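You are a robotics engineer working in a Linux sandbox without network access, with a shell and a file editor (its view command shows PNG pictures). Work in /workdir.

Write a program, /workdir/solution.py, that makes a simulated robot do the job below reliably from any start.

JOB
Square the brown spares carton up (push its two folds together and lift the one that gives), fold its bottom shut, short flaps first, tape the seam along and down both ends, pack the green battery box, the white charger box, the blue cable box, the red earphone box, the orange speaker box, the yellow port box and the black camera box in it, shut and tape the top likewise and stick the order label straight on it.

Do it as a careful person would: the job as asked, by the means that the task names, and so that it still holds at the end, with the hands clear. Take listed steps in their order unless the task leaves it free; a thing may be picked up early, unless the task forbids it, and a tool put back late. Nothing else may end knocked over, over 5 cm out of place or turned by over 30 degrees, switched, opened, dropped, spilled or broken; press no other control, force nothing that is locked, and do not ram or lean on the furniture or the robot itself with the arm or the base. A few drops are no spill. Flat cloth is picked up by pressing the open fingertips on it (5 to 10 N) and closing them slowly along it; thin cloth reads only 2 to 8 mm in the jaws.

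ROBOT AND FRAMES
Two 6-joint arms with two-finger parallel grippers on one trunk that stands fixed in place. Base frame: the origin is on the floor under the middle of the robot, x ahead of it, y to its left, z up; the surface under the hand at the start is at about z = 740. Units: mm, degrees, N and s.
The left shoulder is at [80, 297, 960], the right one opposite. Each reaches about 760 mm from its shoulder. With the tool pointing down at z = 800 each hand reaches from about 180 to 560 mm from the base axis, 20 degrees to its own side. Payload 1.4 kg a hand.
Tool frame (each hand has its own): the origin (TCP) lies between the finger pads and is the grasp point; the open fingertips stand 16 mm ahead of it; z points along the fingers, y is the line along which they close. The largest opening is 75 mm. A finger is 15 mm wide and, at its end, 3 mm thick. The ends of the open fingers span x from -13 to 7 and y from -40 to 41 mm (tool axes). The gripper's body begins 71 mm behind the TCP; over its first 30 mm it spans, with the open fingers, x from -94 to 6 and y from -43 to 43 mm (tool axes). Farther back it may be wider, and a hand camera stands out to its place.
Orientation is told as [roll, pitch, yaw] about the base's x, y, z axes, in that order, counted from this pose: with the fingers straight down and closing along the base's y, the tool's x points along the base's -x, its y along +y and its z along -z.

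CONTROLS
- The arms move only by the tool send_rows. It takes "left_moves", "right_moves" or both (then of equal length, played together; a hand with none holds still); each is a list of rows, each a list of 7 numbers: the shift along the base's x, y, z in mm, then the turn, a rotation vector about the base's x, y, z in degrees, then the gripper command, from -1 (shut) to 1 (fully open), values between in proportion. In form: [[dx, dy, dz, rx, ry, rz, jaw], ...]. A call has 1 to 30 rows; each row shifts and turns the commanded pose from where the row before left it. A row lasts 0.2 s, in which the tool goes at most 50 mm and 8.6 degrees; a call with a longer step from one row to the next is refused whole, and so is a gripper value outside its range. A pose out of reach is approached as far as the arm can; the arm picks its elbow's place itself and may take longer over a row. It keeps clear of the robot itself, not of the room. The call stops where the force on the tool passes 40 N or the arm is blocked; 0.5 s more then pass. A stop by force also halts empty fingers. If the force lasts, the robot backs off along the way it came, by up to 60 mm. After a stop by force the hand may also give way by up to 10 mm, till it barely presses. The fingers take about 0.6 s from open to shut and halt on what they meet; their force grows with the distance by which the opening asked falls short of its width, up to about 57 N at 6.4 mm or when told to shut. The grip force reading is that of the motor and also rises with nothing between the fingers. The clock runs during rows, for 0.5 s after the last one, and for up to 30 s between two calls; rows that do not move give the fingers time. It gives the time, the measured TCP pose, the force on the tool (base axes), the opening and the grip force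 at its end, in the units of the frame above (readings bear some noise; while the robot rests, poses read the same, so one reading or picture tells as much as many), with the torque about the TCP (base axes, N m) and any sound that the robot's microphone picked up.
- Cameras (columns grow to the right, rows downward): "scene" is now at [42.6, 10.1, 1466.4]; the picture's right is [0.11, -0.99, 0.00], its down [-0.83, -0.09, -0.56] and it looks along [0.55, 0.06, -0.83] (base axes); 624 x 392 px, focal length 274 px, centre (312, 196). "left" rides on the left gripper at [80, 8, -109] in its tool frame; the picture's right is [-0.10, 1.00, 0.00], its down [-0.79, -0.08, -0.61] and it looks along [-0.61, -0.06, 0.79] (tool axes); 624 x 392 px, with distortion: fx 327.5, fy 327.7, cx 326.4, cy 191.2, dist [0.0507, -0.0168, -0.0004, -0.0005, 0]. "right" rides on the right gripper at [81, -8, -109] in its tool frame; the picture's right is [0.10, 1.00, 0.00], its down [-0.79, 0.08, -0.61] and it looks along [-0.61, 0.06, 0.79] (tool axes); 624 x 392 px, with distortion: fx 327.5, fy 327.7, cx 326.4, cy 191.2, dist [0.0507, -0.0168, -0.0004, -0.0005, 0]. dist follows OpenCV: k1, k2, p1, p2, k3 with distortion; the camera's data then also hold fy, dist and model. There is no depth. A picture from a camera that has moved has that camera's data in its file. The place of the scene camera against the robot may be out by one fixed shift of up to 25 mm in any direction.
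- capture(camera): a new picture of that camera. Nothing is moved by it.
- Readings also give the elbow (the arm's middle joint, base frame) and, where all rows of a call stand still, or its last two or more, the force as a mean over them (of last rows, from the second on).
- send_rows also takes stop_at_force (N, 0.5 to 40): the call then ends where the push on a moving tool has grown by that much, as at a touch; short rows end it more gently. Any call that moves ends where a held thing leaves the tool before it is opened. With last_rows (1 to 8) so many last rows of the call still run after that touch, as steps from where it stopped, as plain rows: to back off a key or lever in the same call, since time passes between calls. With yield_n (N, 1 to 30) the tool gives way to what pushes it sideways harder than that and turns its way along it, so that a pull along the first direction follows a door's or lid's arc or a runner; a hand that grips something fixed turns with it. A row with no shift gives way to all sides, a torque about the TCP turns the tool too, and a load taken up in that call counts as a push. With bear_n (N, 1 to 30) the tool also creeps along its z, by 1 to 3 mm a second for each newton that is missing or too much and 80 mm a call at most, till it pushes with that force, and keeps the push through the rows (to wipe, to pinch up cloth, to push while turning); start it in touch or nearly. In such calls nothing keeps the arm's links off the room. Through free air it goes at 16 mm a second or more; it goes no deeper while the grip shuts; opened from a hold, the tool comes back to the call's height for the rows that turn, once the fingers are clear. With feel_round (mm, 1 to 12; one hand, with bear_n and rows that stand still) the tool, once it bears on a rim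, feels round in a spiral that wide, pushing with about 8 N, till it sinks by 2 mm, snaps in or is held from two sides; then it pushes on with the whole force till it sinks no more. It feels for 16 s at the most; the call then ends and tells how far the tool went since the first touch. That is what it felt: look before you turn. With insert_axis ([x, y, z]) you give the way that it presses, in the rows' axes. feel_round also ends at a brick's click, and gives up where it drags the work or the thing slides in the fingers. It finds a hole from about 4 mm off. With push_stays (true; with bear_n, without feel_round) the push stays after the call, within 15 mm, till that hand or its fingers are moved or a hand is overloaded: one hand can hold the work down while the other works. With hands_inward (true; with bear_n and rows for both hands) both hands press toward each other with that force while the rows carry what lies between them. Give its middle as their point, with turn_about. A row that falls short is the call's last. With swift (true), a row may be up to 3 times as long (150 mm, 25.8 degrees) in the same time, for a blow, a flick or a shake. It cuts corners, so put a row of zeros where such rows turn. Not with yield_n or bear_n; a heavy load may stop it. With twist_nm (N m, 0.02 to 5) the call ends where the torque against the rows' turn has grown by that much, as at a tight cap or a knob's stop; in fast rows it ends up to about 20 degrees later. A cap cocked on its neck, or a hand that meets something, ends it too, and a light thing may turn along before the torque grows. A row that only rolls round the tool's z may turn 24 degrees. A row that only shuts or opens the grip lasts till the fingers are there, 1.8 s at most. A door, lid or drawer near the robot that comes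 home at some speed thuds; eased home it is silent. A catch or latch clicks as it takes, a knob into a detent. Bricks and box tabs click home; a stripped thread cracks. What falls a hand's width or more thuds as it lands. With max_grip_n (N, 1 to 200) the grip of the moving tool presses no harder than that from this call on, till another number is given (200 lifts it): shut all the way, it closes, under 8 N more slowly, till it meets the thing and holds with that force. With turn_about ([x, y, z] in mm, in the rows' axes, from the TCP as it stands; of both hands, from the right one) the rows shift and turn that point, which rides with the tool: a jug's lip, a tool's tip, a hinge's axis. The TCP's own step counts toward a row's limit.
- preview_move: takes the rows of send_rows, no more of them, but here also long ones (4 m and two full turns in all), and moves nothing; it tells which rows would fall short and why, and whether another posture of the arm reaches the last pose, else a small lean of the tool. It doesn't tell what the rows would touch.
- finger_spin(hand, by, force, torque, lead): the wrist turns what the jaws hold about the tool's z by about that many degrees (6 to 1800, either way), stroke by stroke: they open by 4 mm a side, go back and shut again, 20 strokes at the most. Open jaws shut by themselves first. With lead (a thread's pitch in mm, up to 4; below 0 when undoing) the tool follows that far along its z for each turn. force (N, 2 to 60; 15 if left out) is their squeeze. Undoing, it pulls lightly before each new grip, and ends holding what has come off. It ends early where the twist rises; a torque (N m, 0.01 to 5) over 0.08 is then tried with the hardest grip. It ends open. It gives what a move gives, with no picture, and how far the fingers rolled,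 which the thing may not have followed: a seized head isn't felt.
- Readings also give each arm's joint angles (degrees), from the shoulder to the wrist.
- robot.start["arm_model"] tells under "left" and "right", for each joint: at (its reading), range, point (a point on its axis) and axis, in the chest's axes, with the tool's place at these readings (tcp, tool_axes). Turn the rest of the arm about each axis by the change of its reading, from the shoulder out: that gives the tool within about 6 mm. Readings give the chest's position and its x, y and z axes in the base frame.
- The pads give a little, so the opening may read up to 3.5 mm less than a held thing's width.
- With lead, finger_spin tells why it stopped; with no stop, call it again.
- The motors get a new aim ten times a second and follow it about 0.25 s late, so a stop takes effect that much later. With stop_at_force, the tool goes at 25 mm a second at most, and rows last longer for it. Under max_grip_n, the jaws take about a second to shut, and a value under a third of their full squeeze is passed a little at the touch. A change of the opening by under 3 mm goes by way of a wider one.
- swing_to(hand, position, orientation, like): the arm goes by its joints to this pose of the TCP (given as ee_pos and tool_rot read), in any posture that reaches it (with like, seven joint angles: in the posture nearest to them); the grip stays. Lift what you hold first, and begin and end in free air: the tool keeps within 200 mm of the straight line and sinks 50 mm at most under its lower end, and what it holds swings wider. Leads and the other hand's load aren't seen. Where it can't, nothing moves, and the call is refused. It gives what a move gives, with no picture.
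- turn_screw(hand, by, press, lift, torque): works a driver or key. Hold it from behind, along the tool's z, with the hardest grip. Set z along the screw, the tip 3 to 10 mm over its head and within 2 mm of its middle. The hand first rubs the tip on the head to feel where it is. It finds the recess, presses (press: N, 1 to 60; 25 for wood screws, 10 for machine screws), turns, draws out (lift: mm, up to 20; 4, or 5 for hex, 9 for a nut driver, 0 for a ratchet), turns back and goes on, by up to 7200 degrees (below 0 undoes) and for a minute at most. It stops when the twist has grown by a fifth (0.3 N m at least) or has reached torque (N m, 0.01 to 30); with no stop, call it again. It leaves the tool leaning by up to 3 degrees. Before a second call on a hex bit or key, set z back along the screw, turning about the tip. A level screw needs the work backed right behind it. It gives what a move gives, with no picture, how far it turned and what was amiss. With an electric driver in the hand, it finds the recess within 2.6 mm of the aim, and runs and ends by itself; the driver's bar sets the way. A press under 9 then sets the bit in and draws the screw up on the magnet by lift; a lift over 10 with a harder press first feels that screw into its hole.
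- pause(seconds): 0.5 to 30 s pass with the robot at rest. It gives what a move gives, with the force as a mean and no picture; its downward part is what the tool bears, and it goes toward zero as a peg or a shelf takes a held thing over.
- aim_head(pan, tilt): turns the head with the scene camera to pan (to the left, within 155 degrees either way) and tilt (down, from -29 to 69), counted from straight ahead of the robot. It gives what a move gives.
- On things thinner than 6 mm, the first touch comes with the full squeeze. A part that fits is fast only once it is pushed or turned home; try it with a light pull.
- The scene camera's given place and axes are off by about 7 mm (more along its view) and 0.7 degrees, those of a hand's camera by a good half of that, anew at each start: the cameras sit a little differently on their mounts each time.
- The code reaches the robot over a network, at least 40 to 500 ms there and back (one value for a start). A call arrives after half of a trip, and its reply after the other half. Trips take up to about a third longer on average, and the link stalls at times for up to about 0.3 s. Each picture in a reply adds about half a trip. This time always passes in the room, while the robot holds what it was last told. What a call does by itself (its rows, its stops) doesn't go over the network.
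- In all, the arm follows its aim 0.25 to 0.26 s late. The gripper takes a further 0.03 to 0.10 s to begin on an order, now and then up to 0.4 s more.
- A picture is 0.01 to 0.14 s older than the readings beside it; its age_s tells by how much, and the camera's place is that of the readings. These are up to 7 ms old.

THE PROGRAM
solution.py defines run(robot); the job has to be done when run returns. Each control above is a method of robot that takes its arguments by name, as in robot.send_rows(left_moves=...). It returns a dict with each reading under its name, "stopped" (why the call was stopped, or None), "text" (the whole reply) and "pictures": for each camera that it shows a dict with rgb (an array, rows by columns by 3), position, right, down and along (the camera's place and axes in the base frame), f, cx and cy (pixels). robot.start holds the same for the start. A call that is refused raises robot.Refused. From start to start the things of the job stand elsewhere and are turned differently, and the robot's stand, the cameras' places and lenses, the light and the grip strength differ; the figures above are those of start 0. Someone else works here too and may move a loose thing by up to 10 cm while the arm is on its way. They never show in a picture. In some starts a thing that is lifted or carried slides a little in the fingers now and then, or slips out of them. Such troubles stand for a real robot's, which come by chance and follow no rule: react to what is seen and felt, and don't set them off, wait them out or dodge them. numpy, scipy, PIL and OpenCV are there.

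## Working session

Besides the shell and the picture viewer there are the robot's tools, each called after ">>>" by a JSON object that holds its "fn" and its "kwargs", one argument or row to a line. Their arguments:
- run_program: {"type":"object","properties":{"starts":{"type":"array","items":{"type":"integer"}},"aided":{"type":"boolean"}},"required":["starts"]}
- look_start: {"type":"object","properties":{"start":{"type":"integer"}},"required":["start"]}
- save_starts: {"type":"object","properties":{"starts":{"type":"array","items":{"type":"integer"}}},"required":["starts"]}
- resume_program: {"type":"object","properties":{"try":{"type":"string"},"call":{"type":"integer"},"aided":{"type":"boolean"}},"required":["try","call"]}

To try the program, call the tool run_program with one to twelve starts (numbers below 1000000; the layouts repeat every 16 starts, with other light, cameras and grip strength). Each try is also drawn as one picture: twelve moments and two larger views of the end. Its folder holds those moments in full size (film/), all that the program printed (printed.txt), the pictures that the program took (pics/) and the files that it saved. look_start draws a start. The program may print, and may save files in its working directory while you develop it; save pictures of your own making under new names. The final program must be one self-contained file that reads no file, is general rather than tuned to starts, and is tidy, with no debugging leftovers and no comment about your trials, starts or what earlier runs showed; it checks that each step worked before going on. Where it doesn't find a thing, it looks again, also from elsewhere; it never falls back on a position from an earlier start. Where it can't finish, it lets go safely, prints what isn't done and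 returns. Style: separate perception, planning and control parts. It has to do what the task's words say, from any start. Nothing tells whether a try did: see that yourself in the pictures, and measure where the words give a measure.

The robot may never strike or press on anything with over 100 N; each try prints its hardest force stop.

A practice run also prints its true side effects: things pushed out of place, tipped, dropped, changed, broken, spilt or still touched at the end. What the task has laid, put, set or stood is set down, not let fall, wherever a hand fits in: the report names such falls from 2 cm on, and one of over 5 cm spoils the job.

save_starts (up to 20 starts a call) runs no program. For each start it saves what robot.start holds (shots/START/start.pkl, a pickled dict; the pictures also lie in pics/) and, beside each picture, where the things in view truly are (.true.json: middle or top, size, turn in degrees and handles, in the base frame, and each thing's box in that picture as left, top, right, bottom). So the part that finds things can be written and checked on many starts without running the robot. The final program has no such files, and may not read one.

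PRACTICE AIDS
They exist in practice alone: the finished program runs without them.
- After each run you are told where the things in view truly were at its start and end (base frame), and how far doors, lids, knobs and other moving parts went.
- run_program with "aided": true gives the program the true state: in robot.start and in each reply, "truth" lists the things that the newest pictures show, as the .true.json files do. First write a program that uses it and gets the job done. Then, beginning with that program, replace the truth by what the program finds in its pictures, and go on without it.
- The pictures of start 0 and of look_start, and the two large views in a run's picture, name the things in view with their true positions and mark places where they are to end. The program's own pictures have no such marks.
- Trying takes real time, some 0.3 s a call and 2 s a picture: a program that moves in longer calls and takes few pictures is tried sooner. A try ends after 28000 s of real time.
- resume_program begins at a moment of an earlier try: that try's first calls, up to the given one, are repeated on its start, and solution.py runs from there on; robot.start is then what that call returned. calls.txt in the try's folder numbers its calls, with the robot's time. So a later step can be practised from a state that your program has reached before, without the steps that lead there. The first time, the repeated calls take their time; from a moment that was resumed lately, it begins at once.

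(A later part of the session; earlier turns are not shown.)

```bash
cd /workdir && ls && wc -l p/*.py && cat why.py
```

```text
__pycache__
a1.py
a2.py
a3.py
a4.py
a5.py
a6.py
a7.py
a8.py
a9.py
an1.py
an2.py
b1.py
b10.py
b11.py
b2.py
b3.py
b4.py
b5.py
b6.py
b7.py
b8.py
b9.py
c1.py
c2.py
c3.py
c4.py
c5.py
c6.py
c7.py
cache
coll.py
d1.py
dev.py
e1.py
ed.py
fake.py
final_v1.py
fitkin.py
layouts.pkl
lib.py
mk.py
mk.sh
mont.py
off.py
p
p_v1
pics
plib.py
runs
shots
solution.py
src
st.py
start0
sv.py
t.sh
top.py
tr.py
ts.sh
v.py
why.py
x1.py
xs.py
   179 p/a_geometry.py
   184 p/b_robot.py
   189 p/c_things.py
   257 p/d_see.py
   233 p/e_find.py
   216 p/f_moves.py
   417 p/g_plan.py
   184 p/h_control.py
   673 p/i_job.py
  2532 total
# why.py SEED : nearest obstacle for failing choose
import sys
sys.argv=sys.argv[:2]
exec(open('fake.py').read().split("if __name__")[0])
_c=Planner.choose
def choose(self,hand,move,choices,states,ease=None):
    try: return _c(self,hand,move,choices,states,ease)
    except Failed:
        e=ease or self.judge(ignored=['carton']); ch,r=best_of(choices,lambda c:e(hand,[move(*c,*s) for s in states])); k=self.arms[hand].kin
        for s in states:
            a=move(*ch,*s); q=k.inverse(a.pose); B=k.balls(q,a.jaw); O=self.world.obstacles('carton','table')
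            d=[(Solids([o]).clearance(B),i) for i,o in enumerate(O)]; c,i=min(d); j=np.argmin([Solids([O[i]]).clearance(b[None]) for b in B])
            print('WHY',fmt(a.pose.p),fmt(q),'margin %d clear %d'%(k.margin(q),c),fmt(O[i].pose.p),fmt(O[i].size),j,fmt(B[j]))
        raise
Planner.choose=choose
print('\n'.join(l for l in dry(int(sys.argv[1])).split('\n') if 'WHY' in l))
```

```bash
cd /workdir && cat p/i_job.py
```

```text
# ======================================================================================================
# The job
# ======================================================================================================

class Worker:
    """The robot's plain skills: getting about, looking, and taking things up and putting them down."""

    HEAD_AIMS = ((-5, 58), (15, 55), (-25, 55))
    BOX_GRIP, FULL_GRIP = 30, 200

    def __init__(self, robot):
        self.rig, self.world = Rig(robot), World()
        self.arms = self.rig.arms
        self.planner = Planner(self.world, self.arms)
        self.tints, self.scene_slip = {}, Pose()
        self.taken_from = {}

    # ---- getting about

    def travel(self, rest=0, **goals):
        """Bring hands to aims through free air: together if they can, or else in the order given."""
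        balls = {hand: arm.balls(arm.wanted, arm.width) for hand, arm in self.arms.items()}
        paths = {}
        for hand, goal in goals.items():
            arm = self.arms[hand]
            if max(arm.aim.pose.gap(goal.pose)) > 0.5 or arm.aim.jaw != goal.jaw:
                paths[hand] = self.planner.route(hand, arm.wanted, goal, max(arm.width, goal.jaw), balls[OTHER[hand]])
                balls[hand] = arm.balls(paths[hand][-1], goal.jaw)
        for group in [paths] if len(paths) == 2 and self.planner.apart(paths) else [{hand: paths[hand]} for hand in paths]:
            self.rig.follow(group, {hand: goal.jaw for hand, goal in goals.items()}, rest)

    def go_alone(self, hand, goal):
        """Bring one hand to a halt at an aim, with the other at rest."""
        self.travel(3, **{OTHER[hand]: resting(OTHER[hand]), hand: goal})

    def rest(self):
        self.travel(3, **{hand: resting(hand) for hand in HANDS})

    def withdraw(self):
        """Come to rest from wherever a step broke off."""
        for _ in range(3):
            try:
                return self.draw_back()
            except Failed as trouble:
                print(f"While drawing back, {trouble}.")
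        raise Failed("the hands cannot be drawn back")

    def draw_back(self):
        """Ease off, get clear, lay down what is held where it came from, and rest."""
        for hand, arm in self.arms.items():
            if arm.load.blocks and arm.width < 5:
                arm.load = Load()
            if not arm.load.blocks and arm.aim.jaw < arm.width - 1:
                self.rig.jaws(hand, min(arm.width + 12, OPEN))
        self.rig.move(**{hand: Aim(arm.pose, arm.aim.jaw) for hand, arm in self.arms.items()})
        self.rig.move(speed=70, **{hand: self.planner.retreat(hand, arm.aim) for hand, arm in self.arms.items()})
        for hand in sorted(HANDS, key=lambda hand: len(self.arms[hand].load.blocks)):
            self.rig.anchor(hand)
            if self.arms[hand].load.blocks:
                self.put(hand, self.taken_from[hand])
            self.travel(3, **{hand: resting(hand)})

    # ---- looking

    def look(self, name):
        picture = self.rig.picture(name)
        if name in self.arms:
            arm = self.arms[name]
            camera = HandShot(picture, name, arm.mount, arm.lead, arm.width)
            camera.pose = camera.place(arm.errors)
        else:
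            camera = Camera(picture)
            camera.pose = camera.pose @ self.scene_slip
        camera.tint = self.tints.get(name, camera.tint)
        return camera.without([part for hand, arm in self.arms.items() if hand != name for part in arm.kin.parts(arm.angles, arm.width)], 7)

    def look_from_rest(self):
        self.rest()
        return [self.look(name) for name in ("scene", *HANDS)]

    def look_closely(self, hand, target, distance):
        self.go_alone(hand, self.planner.view(hand, target, distance))
        return self.look(hand)

    def look_round(self, hands=HANDS):
        """Pictures of the table, one by one as they are needed: by the head, and then from over each part of it."""
        self.rest()
        yield self.look("scene")
        for hand in hands:
            for x, y in ((-170, 330), (50, 330), (30, 60), (-200, 60)):
                yield self.look_closely(hand, self.world.table((x, y * SIDE[hand], 0)), 420)

    def calibrate(self):
        """Find the flat carton and the table, and by them the errors of the arms and the cameras."""
        world = self.world
        self.rest()
        self.scene_slip = Pose()
        for pan, tilt in self.HEAD_AIMS:
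            self.rig.aim_head(pan, tilt)
            scene = self.look("scene")
            scene.tint = self.tints["scene"] = table_tint(scene)
            ground = find_flat_carton(scene)
            if ground is not None:
                break
        else:
            raise Failed("the flat carton is not to be seen")
        scene.tint = self.tints["scene"] = tint_round(scene, ground)
        world.carton, world.table = Carton.lying(ground, Carton.FLAT), find_table(scene, ground)
        world.board = find_board(scene, world.table)
        shots = {hand: [] for hand in HANDS}
        for hand in HANDS:
            for view in self.planner.calibration_views(hand):
                self.go_alone(hand, view)
                shots[hand].append(self.look(hand))
            self.tints[hand] = card_tint(shots[hand], ground)
            for shot in shots[hand]:
                shot.tint = self.tints[hand]
        calibration = Calibration(scene, shots, ground, world.table)
        trace("calibration", [len(s) for s in shots.values()], calibration.quality, calibration)
        if calibration.quality < 0.75:
            raise Failed("the pictures of the carton do not agree")
        ground, world.table, place, errors = calibration.unpack(calibration.x)
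        world.carton, self.scene_slip = Carton.lying(ground, Carton.FLAT), calibration.first[2].inv() @ place
        for hand, arm in self.arms.items():
            arm.correct(errors[hand])

    def seek(self, what, find, hands=HANDS):
        """What find makes of the first picture round the table in which it finds anything."""
        for camera in self.look_round(hands):
            found = find(camera)
            if found:
                return found
        raise Failed(f"{what} is not to be seen")

    def seek_gun(self):
        near = self.world.table @ Pose((-100, -250, Gun.LYING))
        self.world.gun = self.seek("the tape gun", lambda camera: find_gun(
            [camera.without(self.world.carton.parts())], near, 260, range(-40, 131, 8)), HANDS[::-1])

    def seek_label(self):
        near, leaflet = self.world.table @ level(100, -300, Label.FEEDER_HIGH, -40), World.leaflet(self.world.board).corners
        self.world.feeder = self.seek("the label", lambda camera: find_label(camera.without([leaflet]), near, 160, range(-60, 61, 5)), ["right"])

    def seek_boxes(self, names):
        def find(camera):
            self.world.boxes.update(find_boxes(camera, self.world, [name for name in names if name not in self.world.boxes]))
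            return all(name in self.world.boxes for name in names)
        self.seek("a box", find)

    def box(self, name):
        """A box on the table, which is looked for if its place is not known."""
        if name not in self.world.boxes:
            self.seek_boxes([name])
        return self.world.boxes[name]

    def see_box(self, hand, expected, reach):
        """Note where a hand's camera shows a box that is expected before it.  Returns the box, or None."""
        score, box = find_box(self.look(hand), expected, reach)
        trace("box", (score, box))
        self.world.boxes[box.name] = box
        if score < 0.45:
            del self.world.boxes[box.name]
        return self.world.boxes.get(box.name)

    def see_carton(self, *guesses):
        """Find the carton, which is much like one of the guesses.  Returns the pictures."""
        cameras, guesses = self.look_from_rest(), list(guesses or [self.world.carton])
        wider = guesses + [Carton(guess.pose.moved(0, 0, turn), corner, guess.flaps).on_table()
                           for guess in guesses for turn, corner in ((0, 70), (0, 50), (55, guess.corner), (-55, guess.corner))]
        for first, tried, reach in ((0, guesses, 120), (0, wider, 200), (1, wider, 200), (2, wider, 200)):
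            carton = find_carton(cameras[first:] + cameras[:first], tried, reach)
            if carton is not None:
                self.world.carton = carton
                return cameras
        raise Failed("the carton is not to be seen as it should be")

    def check_carton(self):
        """Make sure that the carton is still where it was last seen."""
        carton = find_carton([self.look("scene")], [self.world.carton], 120)
        if carton is not None and np.linalg.norm(carton.pose.p - self.world.carton.pose.p) > 15:
            raise Failed("the carton has moved")

    # ---- taking and putting

    def take(self, hand, way, width, load, grip):
        """Go down a way, grip a thing of that width at its end, and lift it."""
        self.rig.move(speed=70, rest=1, **{hand: way})
        if abs(self.rig.jaws(hand, 0.0, grip) - width) > 8:
            self.rig.jaws(hand, way[-1].jaw)
            raise Failed(f"the {hand} hand has missed its grasp")
        trace("took", hand, width)
        self.arms[hand].load, self.taken_from[hand] = load, way
        self.rig.move(speed=90, **{hand: [way[-1].shifted(UP * 15).opened(0), way[0].opened(0)]})

    def put(self, hand, way):
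        """Carry what is held to the start of a way, set it down at its end, and come back open."""
        shut = [aim.opened(0) for aim in way]
        self.travel(**{hand: shut[0]})
        self.rig.move(speed=100, **{hand: shut[1:-1] + [shut[-1].shifted(UP * 10)]})
        self.rig.move(speed=25, **{hand: shut[-1].shifted(-UP)})
        trace("put", hand)
        self.arms[hand].load = Load()
        self.rig.move(rest=3, **{hand: [shut[-1], shut[-1], way[-1]]})
        self.rig.move(speed=100, **{hand: way[-2::-1]})

    def take_box(self, name, plan):
        """Take up a box as plan(box) tells.  Returns that plan, or None if there is none."""
        for _ in range(4):
            planned = self.box(name)
            chosen = plan(planned)
            if chosen is None:
                return None
            hand, grasp, *_ = chosen
            self.go_alone(hand, reaching(planned, grasp)[0])
            box = self.see_box(hand, planned, 30)
            if box and max(box.pose.gap(planned.pose)) < 15:
                del self.world.boxes[name]
                self.take(hand, reaching(box, grasp), box_width(box, grasp), box_load(box, grasp), self.BOX_GRIP)
                return chosen
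        raise Failed(f"the {name} box is never where it was seen")

    def take_gun(self, grasp):
        """Take up the gun with the right hand."""
        self.travel(3, right=reaching_gun(self.world.gun, grasp)[0])
        cameras = [self.look(name).without(self.world.carton.parts()) for name in ("scene", "right")]
        gun = find_gun(cameras, self.world.gun, 20, (-4, 0, 4))
        moved = gun is None or max(gun.gap(self.world.gun)) > 15
        self.world.gun = None
        if moved:
            raise Failed("the gun has moved")
        self.take("right", reaching_gun(gun, grasp), Gun.HANDLE, gun_load(grasp), self.FULL_GRIP)

    def put_gun(self, grasp, place):
        self.put("right", reaching_gun(place, grasp))
        self.world.gun = place


class Job(Worker):
    """The steps of the job.  Each one checks its outcome, and can be begun again if it fails."""

    TRIES = 4

    def __init__(self, robot):
        super().__init__(robot)
        self.work = self.gun_home = self.gun_parking = None

    def steps(self):
        def closing(end):
            return [(f"fold the short flaps of the {end}", self.fold_short), (f"turn the {end}'s seam to the gun", self.turn_seam),
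                    ("lay the tape gun ready", lambda: self.move_gun(self.gun_parking)), (f"shut and tape the {end}", self.tape)]
        return [("calibrate the arms and cameras", self.calibrate), ("find the things", self.survey), ("clear the place of work", self.clear),
                ("square the carton up", self.square), ("stand the carton bottom up", partial(self.stand, -1)), *closing("bottom"),
                ("stand the carton upright", partial(self.stand, 1)),
                *[(f"pack the {name} box", partial(self.pack, name)) for name in Planner.STOWAGE], *closing("top"),
                ("stick the label on", self.label), ("put the tape gun back", lambda: self.move_gun(self.gun_home))]

    def run(self):
        steps = self.steps()
        for index, (name, step) in enumerate(steps):
            if trace("step", self, index, name): continue
            try:
                self.attempt(step)
            except Failed as trouble:
                print(f"Stopped, as {trouble}. Not done: {'; '.join(name for name, _ in steps[index:])}.")
                return
        print("The order is packed, taped and labelled.")

    def attempt(self, step):
        for done in range(self.TRIES):
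            try:
                if done and self.work is not None:
                    self.take_stock()
                return step()
            except Failed as trouble:
                trace("failed", trouble)
                self.withdraw()
                if done + 1 == self.TRIES:
                    raise

    def take_stock(self):
        """See where the carton and the gun have got to.  Long flaps that are not taped spring up."""
        carton = self.world.carton
        sprung = [carton.folded(90, 90, angle, angle) for angle in (25, 52) if carton.stands and carton.flaps[carton.upper][0] > 60]
        self.see_carton(carton, *sprung)
        self.seek_gun()

    # ---- getting ready

    def survey(self):
        self.rest()
        self.world.board = find_board(self.look("scene"), self.world.table)
        self.seek_gun()
        self.seek_label()
        self.seek_boxes(Box.SIZES)
        self.work, self.gun_home = self.planner.work_place(), self.world.gun
        self.gun_parking = self.planner.gun_parking(self.work)

    def zones(self):
        """The room on the table that has to stay clear of boxes."""
        zones = Planner.work_zones(self.work) + [Block(self.planner.open_carton().pose, (265, 200, 200))]
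        zones += [Block(block.pose, block.size + 20) for block in Gun.blocks(self.gun_parking)]
        return zones + Planner.squaring_zones(self.planner.flat_place(), self.work)

    def clear(self):
        """Move each box that would be in the way, or could not be reached once the carton stands."""
        for box in sorted(self.world.boxes.values(), key=lambda box: box.pose.p[0]):
            self.attempt(partial(self.clear_away, box.name))

    def clear_away(self, name):
        zones = self.zones()
        for _ in range(4):
            box, later = self.box(name), self.planner.foreseen(name, self.gun_parking)
            if Solids(zones).clearance(box.balls) > 0 and later.within_reach(box) or not self.shift(box, zones, later):
< truncated lines 314-391 >
...2, left=brace(first, begin, 0, 8, 50), right=cage(first, begin, 0, 0, 12, 60))
        self.check_carton()
        self.rig.move(speed=80, left=brace(first, begin, 0, 7, 12), right=cage(first, begin, 0, 0, 12, 10))
        self.rig.move(speed=30, left=brace(first, begin, 0, 3), right=cage(first, begin, 0, 0, 12))
        trace("down", *HANDS)
        squeeze((2, 3), (2, 3), (2, 6), (2, 6), rest=1)
        for hardest in (24, 27, 30):
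            breaking = [(6, 10), (12, 12), (12, 16), (12, 20), *[(12, hardest)] * 7]
            squeeze(*[state for state in breaking + list(RISING) if state[0] >= min(begin, 50)])
            held_apart = (self.arms["left"].miss - self.arms["right"].miss) @ first.R[:, 1]
            if held_apart < -50 or max(np.linalg.norm(arm.miss) for arm in self.arms.values()) > 70:
                raise Failed("the fingers have slipped off the carton's folds")
            if held_apart < 20:
                break
        else:
            raise Failed("the carton's fold does not give")
        squeeze((60, 5))
        squeeze((60, 5), high=20)
        squeeze((70, 4), (80, 4), (95, 3.5), ground=last, high=20)
        held = cage(last, 95, 3, 8)
        self.rig.move(left=[self.arms["left"].aim, brace(last, 95, 0, 25, 40), brace(last, 95, 0, 130, 150)], right=held)

    def stand(self, up):
        """Turn the carton over between the fingertips until its top points up (1) or down (-1)."""
        for _ in range(6):
            carton = self.world.carton
            standing, askew = carton.pose.R[2, 2] * up > 0.5, abs(carton.across.yaw) > 28
            sheared = standing and up < 0 and abs(carton.corner - 90) > 6
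            if standing and not askew and not sheared:
                return
            goal = self.planner.open_carton().pose if up > 0 and carton.pose.R[2, 2] > -0.5 else self.work
            hold = TO_SWIVEL if askew else TO_SQUARE if standing else TO_TIP if carton.stands else TO_RAISE
            frames = (swivelling if askew or standing else tumbling)(carton, goal.p)
            self.carry(frames, hold)
            held = frames[0][0].inv() @ carton.pose
            guesses = [carton.at(frames[-1][0] @ Pose(R=rot_y(more)) @ held).on_table() for more in (0, -90, 90)]
            self.world.carton = guesses[0]
            self.see_carton(*guesses[:2 if carton.flaps.max() < 60 else 3])
        raise Failed("the carton does not come to stand as it should")

    def carry(self, frames, hold):
        """Pinch the carton by its short walls and take it through frames."""
        pinches, force = self.planner.pinches(frames, hold), 10 if hold is TO_SQUARE else 7

        def ways(*states):
            return {hand: [pinch(*state) for state in states] for hand, pinch in pinches.items()}
        first, last = frames[0], frames[-1]
        self.travel(2, **{hand: way[0] for hand, way in ways((*first, 0, 35)).items()})
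        self.check_carton()
        self.rig.move(speed=35, **ways((*first, 0, 8), (*first, 0, 2), (*first, 2), (*first, 4), (*first, force), (*first, force)))
        trace("pinched", *HANDS)
        if (self.arms["right"].miss - self.arms["left"].miss) @ first[0].R[:, 1] > 30:
            raise Failed("the fingers have missed the carton's walls")
        self.rig.move(speed=80, turn=20, **ways(*[(*frame, force) for frame in frames]))
        trace("carried", *HANDS)
        self.rig.move(speed=45, **ways((*last, 2), (*last, 0, 4), (*last, 0, 35)))

    # ---- shutting and taping an end

    def fold_short(self):
        """Fold the short flaps in, well past shut, and hold them there so that they come to rest shut."""
        lid = self.world.carton.lid
        folds = self.planner.short_folds(lid)

        def ways(states):
            return {hand: [fold(lid, *state) for state in states] for hand, fold in folds.items()}
        self.travel(2, **{hand: way[0] for hand, way in ways(SHORT_FOLD).items()})
        self.check_carton()
        self.rig.move(speed=65, **ways(SHORT_FOLD))
        trace("overbent", *HANDS)
        self.rig.pause(12)
        self.rig.move(speed=100, **ways(SHORT_RELEASE))
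        standing, self.world.carton = self.world.carton, self.world.carton.folded(90, 90, 0, 0)
        self.see_carton(self.world.carton, standing)
        if self.world.carton.flaps[standing.upper][:2].min() < 60:
            raise Failed("the short flaps do not stay down")

    def turn_seam(self):
        """Draw the carton by a long flap to where the gun can be run over it."""
        for _ in range(3):
            carton = self.world.carton
            goal = Pose((*self.work.p[:2], carton.lid.p[2]), self.work.R)
            far, turn = carton.lid.gap(goal)
            if far < 25 and turn < 7:
                return
            lids = [carton.lid.toward(goal, share) for share in np.linspace(0, 1, 5)]
            grip = self.planner.flap_grip(lids)
            self.go_alone("left", grip(lids[0], 45, 50))
            self.rig.move(speed=80, left=grip(lids[0], 0, 50))
            if self.rig.jaws("left", 0.0, self.FULL_GRIP) > 0.7:
                trace("flap", "left")
                self.rig.move(speed=60, turn=20, rest=1, left=[grip(lid) for lid in lids])
                self.world.carton = carton.at(goal @ carton.lid.inv() @ carton.pose)
            self.rig.jaws("left", 50)
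            self.rig.move(left=self.arms["left"].aim.shifted(UP * 50))
            self.see_carton(self.world.carton, carton)
        raise Failed("the carton does not follow its flap")

    def move_gun(self, place):
        for _ in range(3):
            far, turn = self.world.gun.gap(place)
            if far < 20 and turn < 8:
                return
            grasp, _ = self.planner.carry_grasp([self.world.gun, place])
            self.take_gun(grasp)
            self.put_gun(grasp, place)
            self.seek_gun()
        raise Failed("the gun does not come to lie in its place")

    def fold_long(self, lid):
        """Fold both long flaps down, and leave the left hand holding them."""
        folds, begin = self.planner.long_folds(lid), np.clip(self.world.carton.flaps[self.world.carton.upper][2:].min() - 5, 0, 75)
        self.travel(2, **{hand: fold(lid, 0, 0, 40) for hand, fold in folds.items()})
        self.check_carton()
        self.rig.move(speed=60, **{hand: [fold(lid, begin / 2, 0, 20), fold(lid, begin, 0, 8)] for hand, fold in folds.items()})
        forces = dict.fromkeys(HANDS, 4.0)
        for angle in [angle for angle in (8, 20, 35, 50, 65, 80, 90, 90, 90) if angle > begin]:
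            self.rig.move(speed=50, **{hand: fold(lid, angle, forces[hand], 4) for hand, fold in folds.items()})
            trace("long", angle, *HANDS)
            if angle == 90 and max(arm.miss[2] for arm in self.arms.values()) < 10:
                break
            forces = {hand: np.clip(forces[hand] + 0.8 * arm.lacking(unit(arm.aim.push)), 2, 10) for hand, arm in self.arms.items()}
        else:
            raise Failed("the long flaps do not go down")
        self.world.carton = self.world.carton.folded(90, 90, 90, 90)
        straddle = partial(straddling, folds["left"].args[-1], lid)
        self.rig.move(speed=40, rest=2, left=[straddle(*state) for state in STRADDLE])
        off = self.arms["right"].aim.pushing((0, 0, 0))
        self.rig.move(speed=80, right=[off, off.shifted(lid.R @ (0, -60, 40))])
        trace("held", "left")

    def tape(self):
        lid = self.world.carton.lid
        grasp, _ = self.planner.tape_grasp(lid, [self.world.gun])
        steady = self.planner.steady(lid)

        def stroke(states):
            return [taping(grasp, lid, *state) for state in states]
        self.fold_long(lid)
        self.take_gun(grasp)
        self.tape_far_end(lid, stroke)
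        self.tape_seam(lid, stroke, steady)
        self.travel(left=resting("left"))
        self.put_gun(grasp, self.gun_parking)
        self.check_tape()

    def check_tape(self):
        cameras, lid = self.see_carton(), self.world.carton.lid
        end = Carton.LONG / 2 + Carton.CARD
        self.go_alone("right", self.planner.view_from("right", lid((end, 0, -25)), 300, lid.R[:, 0], 53))
        lines = ((cameras, (-115, 0, 0), (115, 0, 0)), (cameras[:2], (-end, 0, -8), (-end, 0, -34)),
                 ([self.look("right")], (end, 0, -10), (end, 0, -34)))
        shares = [max(tape_share(camera, lid, *line) for camera in seen_by) for seen_by, *line in lines]
        trace("taped", shares)
        if min(shares) < 0.85:
            raise Failed("the tape does not cover the seam and both ends")

    def tape_far_end(self, lid, stroke):
        """Stick the tape to the far wall, against the left hand's hold, and roll it up and over the edge."""
        hold, right = self.arms["left"].aim, self.arms["right"]

        def holding(*pushes):
            return [hold.pushing(hold.push + lid.R[:, 0] * push) for push in pushes]
        self.travel(right=stroke(TAPE_APPROACH)[0])
        self.rig.move(speed=60, right=stroke(TAPE_APPROACH))
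        trace("stroke", lid, "near")
        self.rig.listen()
        self.rig.move(speed=35, rest=2, right=stroke(TAPE_STICK), left=holding(0, 1, 2, 3))
        trace("stroke", lid, "stuck")
        at_wall = right.point
        self.rig.move(speed=35, right=stroke(TAPE_UP[:1]))
        heard = self.rig.listen()
        if "rip" not in heard + self.roll(35, right=stroke(TAPE_UP[1:]), left=holding(3, 2, 1, 0)):
            raise Failed("the tape has not taken on the carton")
        trace("stroke", lid, "up")
        # Pressed down, the roller would catch on the flaps' ends; but the tape tears if it is drawn far without pressure.
        for along, high, lean in TAPE_OVER:
            self.roll(35, right=stroke([(along, high, lean)]))
            trace("stroke", lid, "over")
            if (at_wall - right.point) @ lid.R[:, 0] > 24:
                break
        else:
            raise Failed("the gun does not get over the carton's edge")
        for landing in ([(along, 10, lean, 0, -push) for push in (0, 1, 3, 6, 7)], TAPE_BACK):
            if "rip" in self.roll(35, right=stroke([*landing, *TAPE_ON])):
                return
            trace("stroke", lid, "dry")
        raise Failed("the tape has not taken on the flaps")

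    def tape_seam(self, lid, stroke, steady):
        """With the flaps held by the tape, take the left hand aside, roll along the seam and down the near wall, and cut."""
        hold = self.arms["left"].aim
        aside = [hold.pushing(-UP * 3), hold.shifted(lid.R @ (-5, 0, 12)), hold.shifted(lid.R @ (-20, 80, 20)),
                 steady().shifted(lid.R @ (-40, 40, 25)), steady().shifted(UP * 12)]
        trace("stroke", lid, "on")
        self.rig.move(speed=100, left=aside)
        self.rig.move(speed=40, left=[steady(2), steady(6), steady(10)])
        self.roll(60, right=stroke(TAPE_ALONG))
        trace("stroke", lid, "along")
        self.roll(30, right=stroke(TAPE_ROUND), left=[steady(14, -push) for push in (0, 0, 0, 0, 1, 2, 3)])
        trace("stroke", lid, "round")
        self.rig.move(speed=35, right=stroke(TAPE_DOWN))
        trace("stroke", lid, "down")
        self.rig.listen()
        for aim in stroke(TAPE_CUT):
            self.rig.move(turn=15, right=aim)
            if "snap" in self.rig.listen():
                break
        trace("stroke", lid, "cut")
        self.rig.move(speed=50, right=stroke(TAPE_LEAVE), left=steady(14))
        self.rig.move(speed=80, left=[steady(), *aside[:2:-1]])

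    def roll(self, speed, **ways):
        """A move during which the tape has to stay whole.  Returns what is heard."""
        self.rig.move(speed=speed, **ways)
        heard = self.rig.listen()
        if "snap" in heard:
            raise Failed("the tape has torn")
        return heard

    # ---- packing and labelling

    def pack(self, name):
        if name not in self.world.boxes and self.see_packed("left", name):
            return
        for _ in range(4):
            chosen = self.take_box(name, self.planner.packing)
            if chosen or not self.shift(self.box(name), [], self.planner):
                break
        if chosen is None:
            raise Failed(f"the {name} box cannot be taken as it lies")
        hand, _, place, way = chosen
        self.check_carton()
        self.put(hand, way)
        if not self.see_packed(hand, name, place):
            raise Failed(f"the {name} box is not in the carton")

    def see_packed(self, hand, name, place=None):
        """Look into the carton for a box, which may have been put in a place there.  Returns whether it is in."""
        lid = self.world.carton.lid
        expected = place or Box(name, lid.shifted(-UP * 80))
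        self.go_alone(hand, self.planner.view_from(hand, expected.pose.p, 370, unit(lid.p + UP * 250 - expected.pose.p), 0))
        box = find_packed(self.look(hand), lid, expected)
        if box:
            box = place if place and np.linalg.norm(place.pose.p - box.pose.p) < 12 else box
            self.world.packed[name] = box.at(lid.inv() @ box.pose)
        return box is not None

    def label(self):
        label = find_label(self.look_closely("right", self.world.feeder.p, 300), self.world.feeder, 110, range(-30, 31, 3))
        if label is None:
            raise Failed("the label is not on its feeder")
        self.world.feeder = label
        place, hold, dab = self.planner.label_moves(self.world.carton.lid)

        def way(frame, states):
            return [hold(frame, *state) for state in states]
        self.travel(right=way(label, LABEL_APPROACH)[0])
        self.rig.move(speed=80, right=way(label, LABEL_APPROACH[:2]))
        self.rig.move(speed=30, rest=1, right=way(label, LABEL_APPROACH[2:]))
        trace("round label", "right")
        self.rig.move(rest=3, right=way(label, LABEL_LIFT[:1]))
        self.rig.move(speed=80, right=way(label, LABEL_LIFT))
        self.travel(2, right=way(place, LABEL_LAY)[0], left=dab(45, 60, 60))
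        self.check_carton()
        self.rig.move(speed=40, right=way(place, LABEL_LAY))
        self.rig.move(speed=50, rest=2, left=[dab(42, 0, 22), dab(42, 0, 1), dab(42, 0, 0, 5)])
        leaving = way(place, LABEL_LEAVE)
        self.rig.move(speed=40, rest=3, right=[leaving[0].opened(0), leaving[0]])
        self.rig.move(speed=30, right=leaving)
        self.travel(right=resting("right"))
        last = (42, 0)
        for spot in LABEL_DABS:
            self.rig.move(speed=70, rest=1, left=[dab(*last), dab(*last, 12), dab(*spot, 12), dab(*spot), dab(*spot, 0, 5)])
            last = spot
        self.rig.move(speed=70, left=[dab(*last), dab(*last, 60)])
        stuck = find_label(self.see_carton()[0], place, 40, range(-30, 31, 3))
        if stuck is None or abs(wrap(stuck.yaw - self.world.carton.lid.yaw, 180)) > 8:
            raise Failed("the label does not lie straight on the carton")


def run(robot):
    Job(robot).run()
```

```bash
cd /workdir && sed -n 305,395p p/i_job.py
```

```text
        """Move each box that would be in the way, or could not be reached once the carton stands."""
        for box in sorted(self.world.boxes.values(), key=lambda box: box.pose.p[0]):
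            self.attempt(partial(self.clear_away, box.name))

    def clear_away(self, name):
        zones = self.zones()
        for _ in range(4):
            box, later = self.box(name), self.planner.foreseen(name, self.gun_parking)
            if Solids(zones).clearance(box.balls) > 0 and later.within_reach(box) or not self.shift(box, zones, later):
                return

    def shift(self, box, zones, later):
        """Put a box in a better place, or draw it nearer.  Returns whether there was any way to."""
        trace("shifting", box)
        chosen = self.take_box(box.name, lambda box: self.planner.restaging(box, zones, later))
        if chosen:
            hand, _, place, way = chosen
            self.put(hand, way)
        else:
            chosen = self.planner.slide(self.box(box.name))
            trace("slide", chosen and chosen[::2])
            if chosen is None:
                return False
            hand, on_top, place = chosen
            box = self.box(box.name)
            self.go_alone(hand, on_top(box.top, 0, 45))
            seen = self.see_box(hand, box, 30)
            if seen and np.linalg.norm(seen.top - box.top) < 15:
                self.slide(hand, on_top, seen.top, place.top)
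        self.rig.pause(0.5)
        self.see_box(hand, place, 120)
        return True

    def slide(self, hand, on_top, start, end):
        """Draw a thing over the table with the fingertips."""
        self.rig.move(speed=40, **{hand: [on_top(start, 0, 10), on_top(start, 1), on_top(start, 4), on_top(start, 4)]})
        self.rig.move(speed=40, rest=1, **{hand: on_top(end, 4).pushing(2 * unit(end - start) - 4 * UP)})
        trace("slid", hand)
        self.rig.move(speed=70, **{hand: [on_top(end), on_top(end, 0, 45)]})

    # ---- squaring and turning the carton

    def make_room(self):
        """Draw the flat carton away from the gun, if it lies too close to it."""
        for _ in range(3):
            place = self.planner.flat_place()
            if self.world.carton.corner > 12 or place.gap(self.world.carton.ground)[0] < 1:
                return
            on_top, start, end = self.planner.carton_slide(place)
            self.go_alone("left", on_top(start, 0, 45))
            self.slide("left", on_top, start, end)
            self.see_carton()

    def square(self):
        self.make_room()
        carton = self.world.carton
        (first, last, brace, cage), rating = self.planner.squaring(carton.ground)
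        trace("squaring", brace.args, cage.args, carton.ground.inv()(first.p), rating)
        if rating < -3:
            raise Failed("the hands have no room at the carton's folds")
        if carton.corner < 60:
            self.push_folds(first, last, brace, cage)
            begin, top = 95, 135
        else:
            last, begin, top = first, carton.corner - 5, 142
            self.go_alone("right", cage(last, begin, 0, 0, 0, 45))
            self.rig.move(right=cage(last, begin))
        # The card springs back, so it is bent well past square and held there.
        self.rig.move(speed=60, right=[cage(last, corner, np.interp(corner, (95, 125), (3, 0)), np.interp(corner, (100, 140), (8, 4)))
                                       for corner in np.linspace(begin, top, 5)])
        trace("overbent", "right")
        self.rig.pause(20)
        self.rig.move(speed=60, right=[cage(last, top - back, 0, max(3 - back / 12, 0)) for back in range(10, 51, 10)]
                      + [cage(last, top - 50, 0, 0, 30, 50)])
        self.world.carton = Carton.lying(last @ first.inv() @ carton.ground, 90)
        self.see_carton(*[Carton.lying(self.world.carton.ground, corner) for corner in (90, 65, 35, Carton.FLAT)])
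        if abs(self.world.carton.corner - 92) > 9:
            raise Failed("the carton does not stay square")

    def push_folds(self, first, last, brace, cage):
        """Push the flat carton's folds together, and lift the one that gives until the walls stand."""
        def squeeze(*states, ground=first, high=0.0, rest=0):
            self.rig.move(speed=50, turn=20, rest=rest, left=[brace(ground, max(corner, begin), force, 0, high) for corner, force in states],
                          right=[cage(ground, max(corner, begin), force) for corner, force in states])
            trace("squeezed", *HANDS)
        begin = self.world.carton.corner
        self.travel(2, left=brace(first, begin, 0, 8, 50), right=cage(first, begin, 0, 0, 12, 60))
        self.check_carton()
        self.rig.move(speed=80, left=brace(first, begin, 0, 7, 12), right=cage(first, begin, 0, 0, 12, 10))
        self.rig.move(speed=30, left=brace(first, begin, 0, 3), right=cage(first, begin, 0, 0, 12))
        trace("down", *HANDS)
```

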